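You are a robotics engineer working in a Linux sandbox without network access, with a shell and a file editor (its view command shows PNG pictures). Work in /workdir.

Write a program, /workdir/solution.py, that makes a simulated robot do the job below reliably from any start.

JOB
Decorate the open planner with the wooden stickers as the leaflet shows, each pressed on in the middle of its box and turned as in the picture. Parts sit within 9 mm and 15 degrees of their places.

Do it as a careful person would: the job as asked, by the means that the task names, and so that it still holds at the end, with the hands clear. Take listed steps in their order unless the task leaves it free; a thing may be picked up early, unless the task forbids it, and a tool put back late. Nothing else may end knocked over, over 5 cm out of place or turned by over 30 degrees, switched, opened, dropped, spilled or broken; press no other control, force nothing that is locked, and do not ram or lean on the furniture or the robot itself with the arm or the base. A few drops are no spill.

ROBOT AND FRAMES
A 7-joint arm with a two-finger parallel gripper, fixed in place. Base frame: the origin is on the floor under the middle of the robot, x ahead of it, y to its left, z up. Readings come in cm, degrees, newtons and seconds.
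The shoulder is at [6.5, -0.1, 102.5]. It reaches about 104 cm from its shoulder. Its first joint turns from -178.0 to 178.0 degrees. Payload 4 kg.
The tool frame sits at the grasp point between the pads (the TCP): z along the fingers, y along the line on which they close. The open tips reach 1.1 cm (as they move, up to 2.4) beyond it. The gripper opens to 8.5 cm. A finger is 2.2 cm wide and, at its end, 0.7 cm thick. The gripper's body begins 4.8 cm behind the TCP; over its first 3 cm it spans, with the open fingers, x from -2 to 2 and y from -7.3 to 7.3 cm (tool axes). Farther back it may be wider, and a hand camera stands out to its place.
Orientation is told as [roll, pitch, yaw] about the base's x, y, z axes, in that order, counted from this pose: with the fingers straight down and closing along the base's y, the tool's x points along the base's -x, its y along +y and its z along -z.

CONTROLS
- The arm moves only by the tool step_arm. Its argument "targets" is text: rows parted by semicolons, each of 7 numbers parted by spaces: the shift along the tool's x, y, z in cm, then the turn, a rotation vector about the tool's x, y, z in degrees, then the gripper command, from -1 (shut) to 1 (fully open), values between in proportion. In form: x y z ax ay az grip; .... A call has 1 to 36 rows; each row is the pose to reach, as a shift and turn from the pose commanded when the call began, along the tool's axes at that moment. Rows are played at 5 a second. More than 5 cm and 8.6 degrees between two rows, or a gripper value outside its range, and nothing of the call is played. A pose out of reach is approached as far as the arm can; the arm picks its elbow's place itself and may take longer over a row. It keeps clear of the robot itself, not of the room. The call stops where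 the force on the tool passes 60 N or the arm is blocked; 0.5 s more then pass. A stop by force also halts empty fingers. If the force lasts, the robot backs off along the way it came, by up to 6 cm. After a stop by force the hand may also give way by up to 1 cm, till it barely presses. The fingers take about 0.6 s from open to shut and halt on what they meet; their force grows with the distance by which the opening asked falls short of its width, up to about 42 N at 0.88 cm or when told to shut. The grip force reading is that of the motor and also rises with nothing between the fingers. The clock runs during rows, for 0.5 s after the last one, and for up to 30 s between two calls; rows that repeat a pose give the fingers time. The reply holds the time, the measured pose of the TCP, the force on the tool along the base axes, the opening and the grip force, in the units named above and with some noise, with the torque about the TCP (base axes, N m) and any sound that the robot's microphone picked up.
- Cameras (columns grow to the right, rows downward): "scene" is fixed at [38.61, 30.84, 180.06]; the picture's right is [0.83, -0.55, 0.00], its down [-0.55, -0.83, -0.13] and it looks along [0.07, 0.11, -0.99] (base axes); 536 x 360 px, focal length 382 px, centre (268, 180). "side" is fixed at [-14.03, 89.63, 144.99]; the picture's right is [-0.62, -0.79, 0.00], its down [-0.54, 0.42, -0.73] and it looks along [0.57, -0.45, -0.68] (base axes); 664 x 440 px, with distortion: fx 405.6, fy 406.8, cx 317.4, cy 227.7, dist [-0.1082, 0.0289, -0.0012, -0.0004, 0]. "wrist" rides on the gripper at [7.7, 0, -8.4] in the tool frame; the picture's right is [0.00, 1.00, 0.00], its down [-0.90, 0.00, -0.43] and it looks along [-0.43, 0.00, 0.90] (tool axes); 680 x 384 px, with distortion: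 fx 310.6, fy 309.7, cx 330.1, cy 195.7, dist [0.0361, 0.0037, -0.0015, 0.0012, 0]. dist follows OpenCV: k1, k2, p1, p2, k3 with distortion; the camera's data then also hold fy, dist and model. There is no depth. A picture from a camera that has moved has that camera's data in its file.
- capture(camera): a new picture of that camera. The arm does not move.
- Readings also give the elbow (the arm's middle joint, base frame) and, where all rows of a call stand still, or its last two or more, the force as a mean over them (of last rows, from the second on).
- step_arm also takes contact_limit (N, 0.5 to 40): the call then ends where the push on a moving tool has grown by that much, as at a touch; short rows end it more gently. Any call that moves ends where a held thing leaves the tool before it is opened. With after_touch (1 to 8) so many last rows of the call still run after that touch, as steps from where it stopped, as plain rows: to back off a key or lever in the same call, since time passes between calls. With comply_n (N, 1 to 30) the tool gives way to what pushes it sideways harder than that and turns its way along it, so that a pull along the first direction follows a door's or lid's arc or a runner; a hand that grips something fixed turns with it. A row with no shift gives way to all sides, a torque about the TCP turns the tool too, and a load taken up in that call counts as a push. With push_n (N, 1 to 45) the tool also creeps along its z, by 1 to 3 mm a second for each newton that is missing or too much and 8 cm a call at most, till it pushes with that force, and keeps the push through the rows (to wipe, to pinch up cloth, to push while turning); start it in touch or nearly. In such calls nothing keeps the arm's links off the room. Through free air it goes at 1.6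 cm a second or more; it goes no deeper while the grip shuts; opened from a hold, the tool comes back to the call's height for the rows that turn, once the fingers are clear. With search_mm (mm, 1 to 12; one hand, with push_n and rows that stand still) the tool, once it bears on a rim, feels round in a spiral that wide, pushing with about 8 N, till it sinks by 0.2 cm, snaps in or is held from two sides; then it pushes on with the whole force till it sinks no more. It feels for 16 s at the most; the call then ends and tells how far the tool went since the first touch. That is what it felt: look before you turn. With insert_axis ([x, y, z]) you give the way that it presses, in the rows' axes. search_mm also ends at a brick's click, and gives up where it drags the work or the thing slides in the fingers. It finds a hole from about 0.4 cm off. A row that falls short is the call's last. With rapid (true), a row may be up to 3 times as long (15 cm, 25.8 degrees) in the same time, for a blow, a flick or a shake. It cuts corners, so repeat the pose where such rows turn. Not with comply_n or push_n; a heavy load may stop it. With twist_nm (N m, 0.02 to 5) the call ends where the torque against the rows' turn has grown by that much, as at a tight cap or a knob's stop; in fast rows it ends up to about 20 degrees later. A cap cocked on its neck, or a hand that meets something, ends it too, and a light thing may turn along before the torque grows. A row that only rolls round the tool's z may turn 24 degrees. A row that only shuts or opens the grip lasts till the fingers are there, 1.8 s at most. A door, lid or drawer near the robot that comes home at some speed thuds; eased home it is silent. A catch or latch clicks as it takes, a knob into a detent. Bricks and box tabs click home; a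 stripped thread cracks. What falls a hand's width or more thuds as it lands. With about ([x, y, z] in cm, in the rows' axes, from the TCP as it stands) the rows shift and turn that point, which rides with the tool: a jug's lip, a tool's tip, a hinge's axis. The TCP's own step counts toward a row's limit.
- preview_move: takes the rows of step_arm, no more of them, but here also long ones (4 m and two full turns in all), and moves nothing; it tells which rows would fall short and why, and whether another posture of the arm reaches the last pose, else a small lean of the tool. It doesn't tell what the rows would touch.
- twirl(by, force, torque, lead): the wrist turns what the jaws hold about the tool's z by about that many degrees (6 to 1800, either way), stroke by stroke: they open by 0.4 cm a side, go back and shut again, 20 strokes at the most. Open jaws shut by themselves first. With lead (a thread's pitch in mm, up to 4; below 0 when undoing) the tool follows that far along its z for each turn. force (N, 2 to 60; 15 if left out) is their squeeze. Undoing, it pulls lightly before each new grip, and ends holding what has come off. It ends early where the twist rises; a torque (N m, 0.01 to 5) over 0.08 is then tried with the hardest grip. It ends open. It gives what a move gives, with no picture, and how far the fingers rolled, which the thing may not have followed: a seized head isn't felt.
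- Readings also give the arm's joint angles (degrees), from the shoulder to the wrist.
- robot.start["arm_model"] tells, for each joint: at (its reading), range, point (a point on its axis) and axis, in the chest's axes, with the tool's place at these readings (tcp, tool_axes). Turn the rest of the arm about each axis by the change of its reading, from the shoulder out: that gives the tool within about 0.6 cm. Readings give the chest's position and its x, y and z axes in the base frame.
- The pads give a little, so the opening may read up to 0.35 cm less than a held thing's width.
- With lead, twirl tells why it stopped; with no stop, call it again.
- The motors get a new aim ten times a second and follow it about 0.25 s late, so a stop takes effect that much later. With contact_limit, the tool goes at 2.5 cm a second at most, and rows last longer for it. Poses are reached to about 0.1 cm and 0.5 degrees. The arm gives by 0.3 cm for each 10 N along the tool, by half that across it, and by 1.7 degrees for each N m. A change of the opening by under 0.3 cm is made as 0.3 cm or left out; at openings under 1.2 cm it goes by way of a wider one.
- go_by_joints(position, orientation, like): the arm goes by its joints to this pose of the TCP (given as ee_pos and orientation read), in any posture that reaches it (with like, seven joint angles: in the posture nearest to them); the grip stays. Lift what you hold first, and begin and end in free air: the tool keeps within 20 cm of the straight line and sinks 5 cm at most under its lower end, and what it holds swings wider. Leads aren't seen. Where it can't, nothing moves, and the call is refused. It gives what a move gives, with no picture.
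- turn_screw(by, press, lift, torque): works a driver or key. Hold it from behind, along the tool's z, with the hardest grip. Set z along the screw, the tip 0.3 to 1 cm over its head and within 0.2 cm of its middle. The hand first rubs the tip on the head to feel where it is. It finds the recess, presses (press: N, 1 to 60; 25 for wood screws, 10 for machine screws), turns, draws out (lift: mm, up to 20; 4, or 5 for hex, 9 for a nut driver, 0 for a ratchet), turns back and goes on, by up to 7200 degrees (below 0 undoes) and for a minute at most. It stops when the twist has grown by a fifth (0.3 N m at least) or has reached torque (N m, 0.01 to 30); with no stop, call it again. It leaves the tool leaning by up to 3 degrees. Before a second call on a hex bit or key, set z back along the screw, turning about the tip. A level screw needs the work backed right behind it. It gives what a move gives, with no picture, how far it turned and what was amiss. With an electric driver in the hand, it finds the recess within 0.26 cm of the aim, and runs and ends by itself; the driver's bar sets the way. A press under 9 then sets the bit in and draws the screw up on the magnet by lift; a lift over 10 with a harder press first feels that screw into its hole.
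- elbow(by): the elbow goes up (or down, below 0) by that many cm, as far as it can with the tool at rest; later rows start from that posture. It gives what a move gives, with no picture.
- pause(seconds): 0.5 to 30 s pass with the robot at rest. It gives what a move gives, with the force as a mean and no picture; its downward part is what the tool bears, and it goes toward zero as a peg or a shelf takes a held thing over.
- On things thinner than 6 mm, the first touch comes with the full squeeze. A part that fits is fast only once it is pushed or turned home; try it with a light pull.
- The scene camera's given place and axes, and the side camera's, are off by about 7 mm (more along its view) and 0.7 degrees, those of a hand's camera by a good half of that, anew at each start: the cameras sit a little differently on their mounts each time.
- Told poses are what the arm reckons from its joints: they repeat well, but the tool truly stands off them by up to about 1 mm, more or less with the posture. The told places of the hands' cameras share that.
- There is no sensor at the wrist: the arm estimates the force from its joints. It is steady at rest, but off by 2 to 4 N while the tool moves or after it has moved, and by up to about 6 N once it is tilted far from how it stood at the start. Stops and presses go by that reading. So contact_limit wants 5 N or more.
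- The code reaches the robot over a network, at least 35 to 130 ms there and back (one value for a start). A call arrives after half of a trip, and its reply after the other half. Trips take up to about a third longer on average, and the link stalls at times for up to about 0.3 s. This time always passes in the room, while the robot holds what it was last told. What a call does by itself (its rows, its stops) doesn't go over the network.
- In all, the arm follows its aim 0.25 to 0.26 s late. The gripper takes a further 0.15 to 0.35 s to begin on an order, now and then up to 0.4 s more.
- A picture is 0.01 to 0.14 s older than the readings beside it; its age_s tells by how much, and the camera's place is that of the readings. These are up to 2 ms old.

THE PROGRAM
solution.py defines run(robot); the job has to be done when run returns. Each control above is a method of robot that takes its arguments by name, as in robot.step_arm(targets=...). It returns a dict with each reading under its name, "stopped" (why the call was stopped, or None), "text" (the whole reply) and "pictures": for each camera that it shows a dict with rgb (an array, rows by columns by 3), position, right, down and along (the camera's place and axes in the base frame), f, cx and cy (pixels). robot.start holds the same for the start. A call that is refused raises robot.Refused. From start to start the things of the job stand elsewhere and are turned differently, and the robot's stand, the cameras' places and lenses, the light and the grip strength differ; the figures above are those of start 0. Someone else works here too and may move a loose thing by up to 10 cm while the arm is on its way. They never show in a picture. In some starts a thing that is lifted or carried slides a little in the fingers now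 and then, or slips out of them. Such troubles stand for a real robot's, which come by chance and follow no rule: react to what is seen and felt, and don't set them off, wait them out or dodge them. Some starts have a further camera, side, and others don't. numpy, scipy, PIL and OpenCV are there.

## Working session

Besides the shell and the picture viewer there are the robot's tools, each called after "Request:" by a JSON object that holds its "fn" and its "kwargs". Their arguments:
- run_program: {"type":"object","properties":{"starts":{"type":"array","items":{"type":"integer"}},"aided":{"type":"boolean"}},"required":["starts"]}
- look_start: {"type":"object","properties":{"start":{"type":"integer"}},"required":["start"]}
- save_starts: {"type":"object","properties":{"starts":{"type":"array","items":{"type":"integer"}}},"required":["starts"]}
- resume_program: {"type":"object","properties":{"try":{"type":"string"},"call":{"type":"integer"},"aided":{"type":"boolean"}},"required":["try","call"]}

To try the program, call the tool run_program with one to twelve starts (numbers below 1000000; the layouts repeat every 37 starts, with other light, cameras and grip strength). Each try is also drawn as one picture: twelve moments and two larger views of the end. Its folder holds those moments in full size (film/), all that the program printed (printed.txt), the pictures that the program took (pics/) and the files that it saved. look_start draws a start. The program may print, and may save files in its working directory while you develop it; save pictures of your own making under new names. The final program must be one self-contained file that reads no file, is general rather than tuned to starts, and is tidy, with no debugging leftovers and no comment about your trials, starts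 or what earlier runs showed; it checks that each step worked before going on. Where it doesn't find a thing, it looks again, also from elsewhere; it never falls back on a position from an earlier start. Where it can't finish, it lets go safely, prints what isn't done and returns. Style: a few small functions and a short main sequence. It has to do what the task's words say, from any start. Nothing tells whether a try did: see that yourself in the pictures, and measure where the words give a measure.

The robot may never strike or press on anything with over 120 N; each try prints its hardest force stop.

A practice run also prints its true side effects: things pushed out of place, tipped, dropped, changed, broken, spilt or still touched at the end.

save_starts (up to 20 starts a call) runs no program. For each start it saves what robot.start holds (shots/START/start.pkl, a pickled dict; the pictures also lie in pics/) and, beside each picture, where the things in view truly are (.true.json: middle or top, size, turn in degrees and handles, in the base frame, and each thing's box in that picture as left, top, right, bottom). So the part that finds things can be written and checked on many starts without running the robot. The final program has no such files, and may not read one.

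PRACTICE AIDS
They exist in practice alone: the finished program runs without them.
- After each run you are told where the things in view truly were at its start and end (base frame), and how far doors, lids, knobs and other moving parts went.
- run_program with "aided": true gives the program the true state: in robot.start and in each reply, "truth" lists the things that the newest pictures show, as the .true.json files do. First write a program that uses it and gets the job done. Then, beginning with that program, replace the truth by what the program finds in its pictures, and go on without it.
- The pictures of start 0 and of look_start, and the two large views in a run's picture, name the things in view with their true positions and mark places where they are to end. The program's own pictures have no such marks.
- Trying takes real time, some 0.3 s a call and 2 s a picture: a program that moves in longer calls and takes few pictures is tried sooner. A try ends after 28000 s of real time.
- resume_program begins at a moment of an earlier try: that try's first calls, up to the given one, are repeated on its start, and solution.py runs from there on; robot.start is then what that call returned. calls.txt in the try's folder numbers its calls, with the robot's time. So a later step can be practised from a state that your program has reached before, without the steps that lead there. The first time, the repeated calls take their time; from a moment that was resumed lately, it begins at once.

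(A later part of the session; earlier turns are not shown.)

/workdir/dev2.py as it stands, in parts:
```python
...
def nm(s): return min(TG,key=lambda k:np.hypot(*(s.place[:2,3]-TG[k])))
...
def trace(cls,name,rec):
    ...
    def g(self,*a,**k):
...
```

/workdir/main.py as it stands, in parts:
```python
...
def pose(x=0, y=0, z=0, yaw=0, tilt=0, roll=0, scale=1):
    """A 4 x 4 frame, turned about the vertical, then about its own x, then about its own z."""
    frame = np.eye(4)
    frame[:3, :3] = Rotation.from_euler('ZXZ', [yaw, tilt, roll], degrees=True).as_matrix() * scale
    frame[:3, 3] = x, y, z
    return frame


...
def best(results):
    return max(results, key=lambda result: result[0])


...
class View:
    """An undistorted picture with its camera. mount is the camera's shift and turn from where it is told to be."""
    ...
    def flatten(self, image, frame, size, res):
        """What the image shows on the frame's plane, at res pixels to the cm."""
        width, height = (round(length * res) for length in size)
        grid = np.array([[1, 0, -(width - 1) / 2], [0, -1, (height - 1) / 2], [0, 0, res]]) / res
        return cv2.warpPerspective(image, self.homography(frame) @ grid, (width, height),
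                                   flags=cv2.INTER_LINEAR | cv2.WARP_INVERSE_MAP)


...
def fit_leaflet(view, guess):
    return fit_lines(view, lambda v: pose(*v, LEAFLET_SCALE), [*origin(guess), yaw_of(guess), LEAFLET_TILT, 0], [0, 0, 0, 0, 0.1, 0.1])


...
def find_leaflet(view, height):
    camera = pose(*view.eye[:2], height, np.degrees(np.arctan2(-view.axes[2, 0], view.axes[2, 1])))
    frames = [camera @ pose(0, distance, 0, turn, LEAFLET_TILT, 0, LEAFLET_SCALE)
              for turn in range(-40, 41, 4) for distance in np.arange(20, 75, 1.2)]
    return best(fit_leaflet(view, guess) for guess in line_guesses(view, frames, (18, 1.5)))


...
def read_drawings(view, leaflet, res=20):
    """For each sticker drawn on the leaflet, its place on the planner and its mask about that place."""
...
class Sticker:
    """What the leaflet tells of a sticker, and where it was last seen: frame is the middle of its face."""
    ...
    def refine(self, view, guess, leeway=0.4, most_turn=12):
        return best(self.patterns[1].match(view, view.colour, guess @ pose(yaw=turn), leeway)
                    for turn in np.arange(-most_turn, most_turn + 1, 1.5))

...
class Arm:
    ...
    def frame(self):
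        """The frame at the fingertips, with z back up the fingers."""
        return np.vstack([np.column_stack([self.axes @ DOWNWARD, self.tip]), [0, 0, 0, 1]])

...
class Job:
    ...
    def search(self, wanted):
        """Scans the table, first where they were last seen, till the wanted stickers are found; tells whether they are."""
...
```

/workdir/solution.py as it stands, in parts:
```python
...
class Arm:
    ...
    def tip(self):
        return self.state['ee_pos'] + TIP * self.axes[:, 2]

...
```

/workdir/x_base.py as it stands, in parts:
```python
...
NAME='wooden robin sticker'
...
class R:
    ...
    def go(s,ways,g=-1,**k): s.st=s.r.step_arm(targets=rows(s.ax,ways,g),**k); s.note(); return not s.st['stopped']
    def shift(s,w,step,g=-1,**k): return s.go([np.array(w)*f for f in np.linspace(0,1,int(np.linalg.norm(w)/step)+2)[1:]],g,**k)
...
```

Request:
{"fn": "run_program", "kwargs": {"starts": [18], "aided": true}}

```text
start 18: the program ran to its end; ended at 676 s after 305 calls; force stops 0; side effects: none; picture: runs/024_start18/film.png
truly, at the start (base frame, cm): open planner middle [45.3, 51.4, 75.2], turned -30.0 degrees; wooden robin sticker middle [10.5, 77.2, 76.0], turned -58.0 degrees; wooden mint flower sticker middle [13.6, 70.2, 76.0], turned -74.0 degrees; wooden fir tree sticker middle [17.0, 63.4, 76.0], turned -61.0 degrees; wooden orange flower sticker middle [18.3, 80.5, 76.0], turned -70.0 degrees; wooden holly sticker middle [21.1, 73.5, 76.0], turned -55.0 degrees; wooden llama sticker middle [24.5, 66.9, 76.0], turned -68.0 degrees; wooden leaf sticker middle [53.3, 29.9, 76.0], turned -38.0 degrees; wooden wrap presents sticker middle [58.5, 24.6, 76.0], turned -54.0 degrees; wooden lilac flower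 sticker middle [63.9, 19.3, 76.0], turned -41.0 degrees; wooden star sticker middle [59.3, 35.9, 76.0], turned -50.0 degrees; wooden amber flower sticker middle [64.5, 30.6, 76.0], turned -35.0 degrees; long sticker board middle [17.5, 71.9, 74.9], turned -65.0 degrees
truly, at the end (base frame, cm): open planner middle [45.1, 51.1, 75.2], turned -31.0 degrees; wooden robin sticker middle [10.5, 77.2, 76.0], turned -58.0 degrees; wooden mint flower sticker middle [13.6, 70.2, 76.0], turned -74.0 degrees; wooden fir tree sticker middle [17.0, 63.4, 76.0], turned -61.0 degrees; wooden orange flower sticker middle [18.3, 80.5, 76.0], turned -70.0 degrees; wooden holly sticker middle [21.1, 73.5, 76.0], turned -55.0 degrees; wooden llama sticker middle [24.5, 66.9, 76.0], turned -68.0 degrees; wooden leaf sticker middle [53.4, 29.8, 76.0], turned -38.0 degrees; wooden wrap presents sticker middle [52.4, 43.7, 75.4], turned -21.0 degrees; wooden lilac flower sticker middle [64.1, 19.2, 76.0], turned -41.0 degrees; wooden star sticker middle [59.3, 35.8, 76.0], turned -50.0 degrees; wooden amber flower sticker middle [64.5, 30.5, 76.0], turned -35.0 degrees; short sticker board middle [61.6, 27.5, 74.9], turned -45.0 degrees; sticker leaflet middle [64.4, 71.3, 87.3], turned -40.0 degrees
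0 0 dz 0.12  0.1/0.1 0.4/0.4 0.8/0.8
6 10 dz 0.12  0.2/0.1 0.6/0.1 0.9/0.1
12 10 dz 0.11  0.1/0.2 0.5/0.0 0.8/0.2
20 10 dz 0.11  0.4/0.2 0.6/0.4 1.0/0.8
35 10 dz 0.14  0.2/0.2 0.5/0.5 0.9/0.9
35 30 dz 0.14  0.2/0.2 0.6/0.6 0.9/0.9
0 0 dz 0.10  0.2/0.2 0.6/0.6 0.9/0.9
6 30 dz 0.17  0.2/0.1 0.6/0.2 1.0/0.2
12 30 dz 0.10  0.1/0.2 0.5/0.1 0.9/0.5
20 30 dz -0.01  0.1/0.1 0.5/0.1 0.8/0.3
35 10 dz 0.08  0.1/0.3 0.6/0.1 0.9/0.5
35 10 dz 0.09  0.4/0.4 0.8/0.8 1.1/1.1
44 30 dz 0.08  0.3/0.3 0.6/0.6 0.9/0.9
12 10 dz 0.09  0.2/0.1 0.6/0.5 0.9/0.8
35 5 dz 0.12  0.1/0.1 0.4/0.1 0.8/0.4
35 5 dz 0.09  0.1/0.2 0.6/0.2 0.9/0.5
20 10 dz 0.15  0.3/0.2 0.6/0.5 0.9/0.9
20 10 dz 0.10  0.3/0.3 0.6/0.6 0.9/0.9
ambe 33.4/-4 lila 45.0/-10 mint 32.8/-43 llam 18.9/-37 oran 38.1/-39 holl 36.1/-24 star 15.9/-19 robi 47.0/-27 wrap 1.1/10 fir  34.5/-30 leaf 11.8/-7 
676.3 0 slips {'pick': 1, 'press': 0, 'searc': 1, 'seek_': 1, 'slide': 0, 'play': 0, 'move': 0} 0 0
```

```bash
cd /workdir && grep -vE "check_planner|plan_grasp" runs/023_start30/trace.txt | awk '/locate \(lilac/{f=1} f' | sed -n 1,12p | cut -c1-150; python - <<'E'
import pickle,cv2,numpy as np
from main import *
ims=[]
for run,name,idx in (('023_start30','lilac flower',None),('022_start36','wrap presents',(43,44,45))):
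    L=pickle.load(open(f'runs/{run}/log.pkl','rb')); k=f'wooden {name} sticker'
    if idx is None:
        i0=next(i for i,l in enumerate(L) if k in l['truth'] and l['truth'][k]['centre'][2]<75.5); idx=(i0,i0+1,i0+2)
    for i in idx:
        T=L[i]['truth'][k]; v=View(L[i]['pic'],np.zeros(6)); print(i,T)
        ims.append(v.flatten(v.rgb,pose(*T['centre'],-45),(12,9),33))
cv2.imwrite('v/a.png',np.vstack([np.hstack(ims[:3]),np.hstack(ims[3:])])[...,::-1].clip(0,255).astype(np.uint8))
E
```

```text
500 #46 locate (lilac) -> view o0.0 bel <60.2 8.1 76.21 -44> true [60.2, 8.1, 76.0] -44.0 0
509 #46 touch (1.50) -> True o3.67 z 75.69
512 #46 pick (lilac) -> <0.1 -0.0 0.00 -110> o2.52 bel <60.2 8.1 76.21 -44> true [60.2, 8.0, 77.5] -43.0 0
513 #46 play () -> False o0.0stopped in row 5: the held thing left the tool; the commanded pose is now the measured one
513 #46 move ([48.4, 48.2, 77.4] -130.64) -> False o0.0 at [58.3, 14.5, 77.3] j [20.2, 46.7, 8.2, 84.8, -7.7, 49.0, -0.2]
514 #46 lay (lilac <0.1 -0.0 0.00 -110>) -> None o0.0 bel <58.3 14.5 77.32 -61> true [62.2, 11.6, 75.0] -157.0 180
515 #47 locate (lilac) -> None o0.0 bel <58.3 14.5 77.32 -61> true [62.2, 11.6, 75.0] -157.0 180
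521 #49 see_board ([58.3, 14.5, 77.3]) -> (view B<58.4 16.3 74.68 -47>) o8.53
538 #51 see_board ([61.0, 22.4, 75.1]) -> (view B<58.4 16.3 74.68 -47>) o8.53
558 #53 see_board ([15.7, 58.6, 75.1]) -> (view B<13.4 61.4 74.68 -54>) o8.53
576 #54 see_board ([40.9, 43.6, 75.1]) -> (view None) o8.53
593 #56 see_board ([64.9, 6.4, 75.1]) -> (view B<58.4 16.3 74.68 -48>) o8.53
46 {'name': 'wooden lilac flower sticker', 'centre': [62.2, 11.6, 75.0], 'size': [2.7, 2.4, 0.4], 'yaw': -157.0, 'tilt': 180, 'foot_top_z': [74.8, 75.3]}
47 {'name': 'wooden lilac flower sticker', 'centre': [62.2, 11.6, 75.0], 'size': [2.7, 2.4, 0.4], 'yaw': -157.0, 'tilt': 180, 'foot_top_z': [74.8, 75.3]}
48 {'name': 'wooden lilac flower sticker', 'centre': [62.2, 11.6, 75.0], 'size': [2.7, 2.4, 0.4], 'yaw': -157.0, 'tilt': 180, 'foot_top_z': [74.8, 75.3]}
43 {'name': 'wooden wrap presents sticker', 'centre': [60.5, 24.2, 75.7], 'size': [3.1, 3.1, 0.4], 'yaw': -66.0, 'tilt': 27, 'foot_top_z': [74.6, 76.8]}
44 {'name': 'wooden wrap presents sticker', 'centre': [60.5, 24.2, 75.7], 'size': [3.1, 3.1, 0.4], 'yaw': -66.0, 'tilt': 27, 'foot_top_z': [74.6, 76.8]}
45 {'name': 'wooden wrap presents sticker', 'centre': [60.5, 24.2, 75.7], 'size': [3.1, 3.1, 0.4], 'yaw': -66.0, 'tilt': 27, 'foot_top_z': [74.6, 76.8]}
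```

View /workdir/v/a.png

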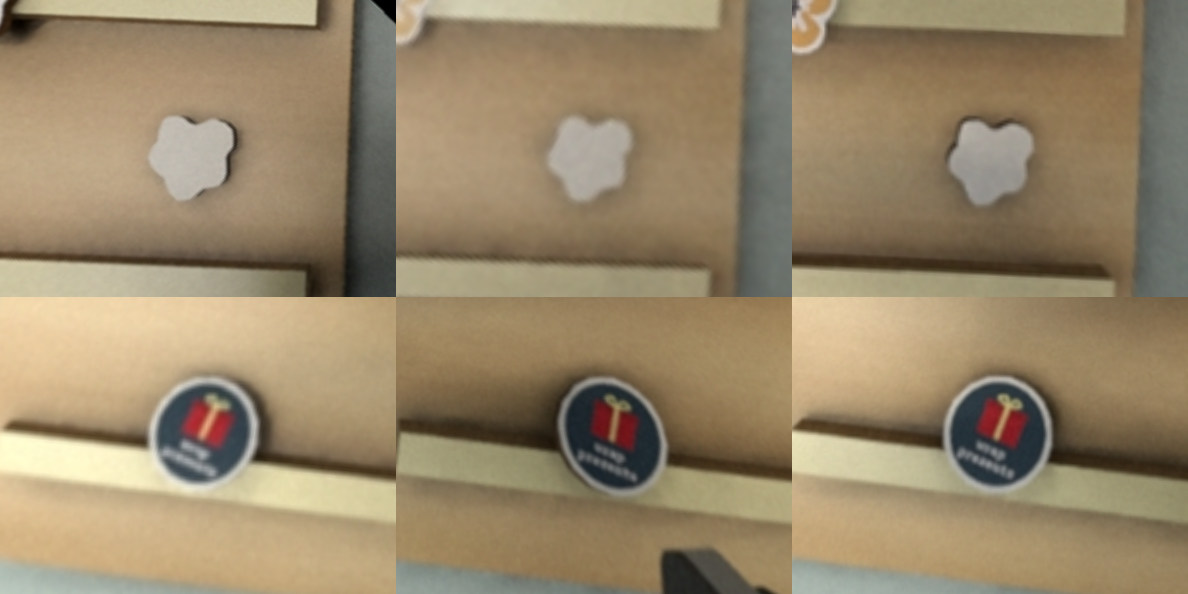

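```bash
cd /workdir && python - <<'E'
L=[l.split() for l in open('/workdir/runs/023_start30/calls.txt') if l[0].isdigit()]
print([(l[0],l[1],l[3][:4]) for l in L if 505<float(l[1])<515])
E
grep -vE "check_planner|plan_grasp" runs/018_start30/trace.txt | awk '/locate \(orang/{f=1} f' | sed -n 3,14p | cut -c1-150
sed 's/robin/lilac flower/' x_base.py > solution.py; cat >> solution.py <<'E'
def run(robot):
    r=R(robot); print(r.tip.round(2),r.c,r.st['opening'],r.st['finger_force'])
    for i in range(14):
        ok=r.shift(np.array([-0.28,0.96,0])*1.5,0.5)
        print(r.st['t'],r.tip.round(1),r.c,r.T[NAME]['yaw'],r.T[NAME]['tilt'],r.st['opening'])
        if not ok: print(r.st['text'][:500]); break
E
```

```text
[('245', '505.1', 'step'), ('246', '505.8', 'step'), ('247', '508.8', 'step'), ('248', '510.4', 'step'), ('249', '511.5', 'step'), ('250', '512.9', 'step'), ('251', '514.1', 'step')]
249 #27 pick (orang) -> <0.0 0.0 0.00 -85> o2.48 bel <12.3 70.1 76.03 -59> true [12.3, 70.2, 77.7] -55.0 0
255 #28 touch (1.20) -> True o2.48 z 75.21
258 #28 lay (orang <0.0 0.0 0.00 -85>) -> None o3.47 bel <41.5 50.4 75.21 -149> true [41.4, 50.6, 75.4] -149.0 0
261 #30 locate (orang) -> view o3.47 bel <41.5 50.5 75.52 -148> true [41.4, 50.6, 75.4] -149.0 0
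268 #30 touch (1.30) -> True o0.0 z 75.64
270 push force [-3.5, -3.6, 12.4] at [41.53 50.48 75.61] None
287 #31 seek_planner (36) -> None o0.0
287 #31 press (orang) -> True o0.0 bel <41.5 50.5 75.52 -148> true [39.1, 51.0, 75.4] -9.0 0
WEAK llama 0.77 #32 <21.1 57.2 74.95 -58>
295 #33 locate (llama) -> view o0.0 bel <21.2 57.9 76.22 -57> true [21.1, 57.9, 76.0] -57.0 0
304 #33 touch (1.50) -> True o3.4 z 75.72
307 #33 pick (llama) -> <0.1 0.0 0.00 -75> o2.28 bel <21.2 57.9 76.22 -57> true [21.1, 57.9, 77.6] -57.0 0
```

Request:
{"fn": "resume_program", "kwargs": {"try": "023_start30", "call": 249, "aided": true}}

```text
start 30: the program ran to its end; ended at 516 s after 3 calls; force stops 0; side effects: none; picture: runs/025_start30/film.png
truly, at the start (base frame, cm): open planner middle [40.3, 43.7, 75.2], turned -149.0 degrees; wooden robin sticker middle [5.2, 65.6, 76.0], turned -47.0 degrees; wooden mint flower sticker middle [9.6, 59.4, 76.0], turned -63.0 degrees; wooden fir tree sticker middle [14.2, 53.4, 76.0], turned -50.0 degrees; wooden orange flower sticker middle [12.2, 70.4, 76.0], turned -59.0 degrees; wooden holly sticker middle [16.3, 64.0, 76.0], turned -44.0 degrees; wooden llama sticker middle [20.9, 58.2, 76.0], turned -57.0 degrees; wooden leaf sticker middle [50.1, 19.4, 76.0], turned -41.0 degrees; wooden wrap presents sticker middle [55.1, 13.8, 76.0], turned -57.0 degrees; wooden lilac flower sticker middle [60.1, 8.2, 76.0], turned -44.0 degrees; wooden star sticker middle [56.4, 25.1, 76.0], turned -53.0 degrees; wooden amber flower sticker middle [61.3, 19.4, 76.0], turned -38.0 degrees; short sticker board middle [58.2, 16.6, 74.9], turned -48.0 degrees; sticker leaflet middle [62.9, 61.6, 87.3], turned -43.0 degrees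; long sticker board middle [13.1, 61.8, 74.9], turned -54.0 degrees
truly, at the end (base frame, cm): open planner middle [40.8, 43.7, 75.2], turned -152.0 degrees; wooden robin sticker middle [5.5, 65.4, 76.0], turned -48.0 degrees; wooden mint flower sticker middle [9.9, 59.2, 76.0], turned -64.0 degrees; wooden fir tree sticker middle [34.2, 47.1, 75.4], turned -158.0 degrees; wooden orange flower sticker middle [42.2, 50.3, 75.4], turned -152.0 degrees; wooden holly sticker middle [16.6, 63.8, 76.0], turned -45.0 degrees; wooden llama sticker middle [46.1, 52.9, 75.4], turned -152.0 degrees; wooden leaf sticker middle [29.8, 44.8, 75.4], turned -151.0 degrees; wooden wrap presents sticker middle [31.6, 41.9, 75.4], turned -148.0 degrees; wooden lilac flower sticker middle [60.2, 12.5, 75.0], turned -44.0 degrees; wooden star sticker middle [56.3, 25.0, 76.0], turned -52.0 degrees; wooden amber flower sticker middle [61.3, 19.4, 76.0], turned -37.0 degrees; short sticker board middle [58.2, 16.6, 74.9], turned -47.0 degrees
[60.18  7.99 77.28] [60.2  8.  77.5] 2.52 30.0
512.9 [59.8  9.4 77.4] [59.9  9.5 77.6] -43.0 0 2.52
514.2 [59.4 10.9 77.3] [59.5 11.  77.5] -43.0 0 2.52
515.5 [59.  12.3 77.3] [60.2 12.5 75. ] -44.0 0 0.0
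t: 515.5
ee_pos: [58.96, 12.29, 79.63]
orientation: [0.3, 0.0, -153.4]
force: [0.5, -1.2, -1.8]
ft_torque: [0.36, 0.15, 0.11]
opening: 0.0
finger_force: 23.8
joint angles: [15.2, 46.8, 3.7, 84.4, -3.2, 48.9, 16.0]
elbow: [35.8, 7.5, 131.3]
joints allow a turn about the tool's z of: [230.0, -200.0]
chest position: [-0.0, -0.01, 102.48]
chest axes: [[1.0, 0.0, 0.0], [0.0, 1.0, 0.0], [0.0, 0.0, 1.0]]
stopped in row 4: the held thing left the tool; the commanded pose is now the measured one
```

```bash
cd /workdir && grep -E "left the|move \(" runs/018_start30/trace.txt | cut -c1-170
```

```text
174 #19 play () -> False o0.0stopped in row 10: the held thing left the tool; the commanded pose is now the measured one
174 #19 move ([34.4, 47.3, 77.4] -97.87) -> False o0.0 at [28.2, 49.2, 77.4] j [79.7, 47.7, 24.9, 86.4, -23.9, 50.9, -55.9]
```

```bash
cd /workdir && python - <<'E'
L=[l.split() for l in open('/workdir/runs/022_start36/calls.txt') if l[0].isdigit()]
print([(l[0],l[1],l[3][:4]) for l in L if 363<float(l[1])<367])
E
sed 's/robin/wrap presents/' x_base.py > solution.py; cat >> solution.py <<'E'
def run(robot):
    r=R(robot); r.shift((0,0,3),1)
    def st(tag): print(tag,r.tip.round(2),r.st['force'],r.c,r.T[NAME]['yaw'],r.T[NAME]['tilt'],r.T.get('short sticker board',{}).get('centre'))
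    r.shift(np.array([60.5,24.2,79])-r.tip,2); st('above')
    for ang,F in ((38,4),(-52,4),(128,2),(-52,8)):
        r.shift(r.c+[0,0,1.5]-r.tip,1); r.shift((0,0,-2),0.12,contact_limit=6); st('touch')
        d=np.array([np.cos(np.radians(ang)),np.sin(np.radians(ang)),0])
        r.shift(3*d,0.3,push_n=F); st('wiped'); r.shift((0,0,3),0.5); st('up')
E
```

```text
[('199', '364.3', 'step'), ('200', '365.4', 'step'), ('201', '366.4', 'step'), ('202', '366.4', 'capt')]
```

Request:
{"fn": "resume_program", "kwargs": {"try": "022_start36", "call": 200, "aided": true}}

```text
start 36: the program ran to its end; ended at 405 s after 18 calls; force stops 0; side effects: none; picture: runs/026_start36/film.png
truly, at the start (base frame, cm): open planner middle [47.0, 51.9, 75.2], turned -31.0 degrees; wooden robin sticker middle [13.4, 70.0, 76.0], turned -34.0 degrees; wooden mint flower sticker middle [19.1, 65.0, 76.0], turned -50.0 degrees; wooden fir tree sticker middle [25.0, 60.2, 76.0], turned -37.0 degrees; wooden orange flower sticker middle [19.0, 76.3, 76.0], turned -46.0 degrees; wooden holly sticker middle [24.5, 71.1, 76.0], turned -31.0 degrees; wooden llama sticker middle [30.4, 66.5, 76.0], turned -44.0 degrees; wooden leaf sticker middle [57.2, 26.2, 76.0], turned -45.0 degrees; wooden wrap presents sticker middle [61.8, 20.4, 76.0], turned -61.0 degrees; wooden lilac flower sticker middle [66.5, 14.4, 76.0], turned -48.0 degrees; wooden star sticker middle [63.9, 31.5, 76.0], turned -57.0 degrees; wooden amber flower sticker middle [68.4, 25.6, 76.0], turned -42.0 degrees; long sticker board middle [21.9, 68.1, 74.9], turned -41.0 degrees
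truly, at the end (base frame, cm): open planner middle [47.3, 51.8, 75.2], turned -31.0 degrees; wooden robin sticker middle [11.9, 64.2, 76.0], turned -33.0 degrees; wooden mint flower sticker middle [17.7, 59.2, 76.0], turned -49.0 degrees; wooden fir tree sticker middle [47.2, 43.9, 75.4], turned -31.0 degrees; wooden orange flower sticker middle [41.4, 48.8, 75.4], turned -35.0 degrees; wooden holly sticker middle [23.0, 65.4, 76.0], turned -30.0 degrees; wooden llama sticker middle [37.5, 51.4, 75.4], turned -30.0 degrees; wooden leaf sticker middle [51.8, 40.8, 75.4], turned -30.0 degrees; wooden wrap presents sticker middle [62.5, 23.2, 75.0], turned -75.0 degrees; wooden lilac flower sticker middle [67.1, 13.9, 76.0], turned -48.0 degrees; wooden star sticker middle [64.5, 31.0, 76.0], turned -57.0 degrees; wooden amber flower sticker middle [69.0, 25.1, 76.0], turned -42.0 degrees; short sticker board middle [65.7, 22.5, 74.9], turned -52.0 degrees
above [60.44 24.21 78.97] [-0.6, -1.6, 1.4] [60.5 24.2 75.7] -66.0 27 [65.2, 22.9, 74.9]
touch [60.54 24.19 76.33] [-1.1, -1.1, 0.9] [60.5 24.3 76. ] -68.0 0 [65.2, 22.9, 74.9]
wiped [62.84 26.02 75.57] [-0.5, -1.7, 0.5] [60.8 24.4 75.6] -67.0 23 [65.2, 22.9, 74.9]
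up [62.91 26.03 78.56] [0.6, -0.6, -1.9] [60.8 24.4 75.6] -67.0 23 [65.2, 22.9, 74.9]
touch [60.82 24.38 76.34] [1.5, -1.2, 1.5] [61.  24.6 75.8] -67.0 8 [65.2, 22.9, 74.9]
wiped [62.77 21.99 75.87] [-1.0, -1.5, 4.7] [62.1 24.  75. ] -74.0 0 [65.6, 22.6, 74.9]
up [62.64 22.02 78.57] [0.1, -0.2, -1.0] [62.1 24.  75. ] -74.0 0 [65.6, 22.6, 74.9]
touch [62.14 24.   75.34] [-0.1, -1.1, 2.6] [62.1 24.  75. ] -74.0 0 [65.6, 22.6, 74.9]
wiped [60.24 26.37 75.34] [-0.4, -2.4, 0.9] [61.2 25.  75. ] -74.0 1 [65.6, 22.6, 74.9]
up [60.27 26.38 78.34] [-0.8, -1.3, -1.2] [61.2 25.  75. ] -74.0 0 [65.6, 22.6, 74.9]
touch [61.19 24.96 75.34] [0.1, -2.7, 2.9] [61.2 25.  75. ] -74.0 0 [65.6, 22.6, 74.9]
wiped [63.07 22.99 75.32] [-2.4, 3.3, 7.9] [62.5 23.5 75. ] -75.0 0 [65.7, 22.5, 74.9]
up [63.1  22.59 77.91] [0.0, -1.1, -0.4] [62.5 23.2 75. ] -75.0 0 [65.7, 22.5, 74.9]
```

```bash
cd /workdir && cat > t_tilt.py <<'E'
import pickle,cv2,numpy as np,sys,time,re
from main import *
from scipy.optimize import minimize
exec(open('dev2.py').read().split('def fmt')[0])
def load(run):
    L=pickle.load(open(f'runs/{run}/log.pkl','rb'))
    t=open(f'runs/{run}/trace.txt').read(); mount=np.array(re.search(r'calibrate.*\[(.*)\]',t).group(1).split(),float)
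    V=lambda i: View(L[i]['pic'],mount)
    k=[i for i,l in enumerate(L) if 'read_leaflet' in l['stack']][-2:]
    sh,fr=find_leaflet(V(k[0]),86.4); v=V(k[1]); sh,leaf=fit_leaflet(v,fr)
    return L,V,{nm(s):s for s in (Sticker(v,leaf,*d) for d in read_drawings(v,leaf))},t
def slope(s,views,frame):
    def score(f): return sum(s.refine(view,f,0.3,3)[0] for view in views)
    return best((score(f),f) for f in [frame]+[frame@pose(yaw=a,tilt=t,roll=-a) for a in range(0,360,30) for t in (10,20,30,40)])
if __name__=='__main__':
  for run in sys.argv[1:]:
    L,V,S,t=load(run); o=[]; t0=time.time()
    for i,name,x,y,z,yaw in re.findall(r'#(\d+) locate \((.*?)\) -> view o\S+ bel <(\S+) (\S+) (\S+) (\S+)>',t)[:34]:
        i=int(i)-1; k=next(k for k in S if k[:5].strip()==name.strip()); s=S[k]; T=L[i]['truth'][f'wooden {k} sticker']
        f=pose(*map(float,(x,y,z,yaw))); vs=[V(i-1),V(i)]
        f0=sum(s.refine(v,f,0.3,3)[0] for v in vs); sc,g=slope(s,vs,f)
        o.append(f"{k[:4]}:{T['tilt']}>{np.degrees(np.arccos(g[2,2].clip(-1,1))):.0f}"+(f"@{np.degrees(np.arctan2(g[1,2],g[0,2])):.0f}({f0/2:.2f}+{(sc-f0)/2:.2f})" if g[2,2]<0.999 else ''))
    print(run,' '.join(o),round((time.time()-t0)/len(o),2))
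E
python t_tilt.py 022_start36 015_start10 | cut -c1-1500
```

```text
022_start36 leaf:0>0 leaf:0>0 fir :0>0 fir :0>0 oran:0>0 oran:0>0 oran:0>0 llam:0>0 llam:0>0 wrap:0>0 wrap:27>30@51(0.91+0.04) wrap:27>20@21(0.90+0.04) wrap:26>20@20(0.91+0.04) wrap:26>20@50(0.91+0.04) wrap:26>20@54(0.91+0.04) wrap:26>20@24(0.91+0.05) wrap:25>20@55(0.91+0.04) wrap:25>20@51(0.91+0.04) lila:0>0 lila:0>0 mint:0>0 mint:0>0 robi:0>0 robi:0>0 ambe:0>0 ambe:0>0 holl:0>0 holl:0>0 star:0>0 star:0>0 wrap:22>20@28(0.88+0.07) wrap:22>20@55(0.91+0.04) wrap:22>20@55(0.91+0.04) wrap:21>20@50(0.91+0.04) 1.26
015_start10 leaf:0>0 leaf:0>0 fir :0>0 fir :0>0 oran:0>0 oran:0>0 oran:0>0 llam:0>0 llam:0>0 wrap:0>0 wrap:0>0 lila:0>0 lila:0>0 mint:0>0 mint:0>0 robi:0>0 robi:0>0 ambe:0>0 ambe:0>0 holl:0>0 holl:0>0 star:0>0 star:0>0 1.24
```

```bash
cd /workdir && cp x_base.py solution.py; cat >> solution.py <<'E'
def run(robot):
    r=R(robot)
    def st(tag): print(tag,r.tip.round(2),r.st['force'],r.st['opening'],r.c,r.T[NAME]['yaw'],r.T[NAME]['tilt'],r.T['open planner']['centre'])
    r.go([(0,0,0)]); st('start')
    for F in (10,20):
        r.shift(np.array([35.2,44.6,76.5])-r.tip,2); r.shift((0,0,-1.3),0.12,contact_limit=6); st('touch')
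        w=np.array([-0.3*0.54,-0.3*0.84,-0.954]); r.go([(0,0,0)]*5,push_n=F,insert_axis=(w@r.ax).tolist()); st('pushed')
        r.go([(0,0,0)]*4,g=-0.7); st('parted')
        r.shift(-w*(F/13+0.8),0.3,g=-0.7); r.shift((0,0,2),1,g=-0.7); r.go([(0,0,0)]*3); st('up')
E
```

```text
(no output)
```

Request:
{"fn": "resume_program", "kwargs": {"try": "019_start2", "call": 238, "aided": true}}

```text
start 2: the program ran to its end; ended at 493 s after 15 calls; force stops 0; side effects: none; picture: runs/027_start2/film.png
truly, at the start (base frame, cm): open planner middle [35.0, 48.6, 75.2], turned -111.0 degrees; wooden robin sticker middle [1.3, 68.3, 76.0], turned -45.0 degrees; wooden mint flower sticker middle [5.9, 62.3, 76.0], turned -61.0 degrees; wooden fir tree sticker middle [10.7, 56.4, 76.0], turned -48.0 degrees; wooden orange flower sticker middle [8.1, 73.4, 76.0], turned -57.0 degrees; wooden holly sticker middle [12.4, 67.2, 76.0], turned -42.0 degrees; wooden llama sticker middle [17.3, 61.5, 76.0], turned -55.0 degrees; wooden leaf sticker middle [46.9, 22.6, 76.0], turned -39.0 degrees; wooden wrap presents sticker middle [52.0, 17.2, 76.0], turned -55.0 degrees; wooden lilac flower sticker middle [57.3, 11.7, 76.0], turned -42.0 degrees; wooden star sticker middle [53.0, 28.5, 76.0], turned -51.0 degrees; wooden amber flower sticker middle [58.1, 23.0, 76.0], turned -36.0 degrees; long sticker board middle [9.3, 64.8, 74.9], turned -52.0 degrees
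truly, at the end (base frame, cm): open planner middle [35.1, 48.7, 75.2], turned -111.0 degrees; wooden robin sticker middle [35.2, 44.7, 75.4], turned -112.0 degrees; wooden mint flower sticker middle [35.9, 52.8, 75.4], turned -110.0 degrees; wooden fir tree sticker middle [27.8, 47.3, 75.4], turned -110.0 degrees; wooden orange flower sticker middle [31.3, 54.6, 75.4], turned -111.0 degrees; wooden holly sticker middle [12.0, 65.6, 76.0], turned -42.0 degrees; wooden llama sticker middle [33.1, 59.1, 75.4], turned -110.0 degrees; wooden leaf sticker middle [25.6, 42.7, 75.4], turned -111.0 degrees; wooden wrap presents sticker middle [29.4, 41.2, 75.4], turned -108.0 degrees; wooden lilac flower sticker middle [37.8, 57.2, 75.4], turned -110.0 degrees; wooden star sticker middle [52.9, 28.5, 76.0], turned -51.0 degrees; wooden amber flower sticker middle [58.0, 23.1, 76.0], turned -36.0 degrees; sticker leaflet middle [58.5, 65.3, 87.3], turned -47.0 degrees; short sticker board middle [55.0, 20.1, 74.9], turned -46.0 degrees; long sticker board middle [8.9, 63.2, 74.9], turned -52.0 degrees
start [35.15 44.68 80.64] [-0.5, -0.5, 0.9] 0.0 [35.1 44.7 80.4] -110.0 0 [35.1, 48.7, 75.2]
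touch [35.22 44.58 75.7 ] [-0.6, -2.1, -0.1] 0.0 [35.1 44.6 75.4] -111.0 0 [35.1, 48.7, 75.2]
pushed [35.22 44.58 75.67] [-1.4, -3.2, 12.8] 0.0 [35.1 44.6 75.4] -110.0 0 [35.1, 48.7, 75.2]
parted [35.22 44.59 75.74] [1.6, 1.1, 0.3] 1.29 [35.2 44.7 75.4] -112.0 0 [35.1, 48.7, 75.2]
up [35.37 44.73 78.45] [-0.4, 0.5, 0.2] 0.0 [35.2 44.7 75.4] -112.0 0 [35.1, 48.7, 75.2]
touch [35.18 44.65 75.69] [0.4, -0.7, 1.2] 0.0 [35.2 44.7 75.4] -112.0 0 [35.1, 48.7, 75.2]
pushed [35.18 44.66 75.65] [-0.9, -2.4, 22.3] 0.0 [35.2 44.7 75.4] -112.0 0 [35.1, 48.7, 75.2]
parted [35.3  44.81 75.73] [2.1, 0.7, 2.3] 1.29 [35.2 44.7 75.4] -112.0 0 [35.1, 48.7, 75.2]
up [35.33 44.94 78.61] [-0.8, -0.5, 1.2] 0.0 [35.2 44.7 75.4] -112.0 0 [35.1, 48.7, 75.2]
```

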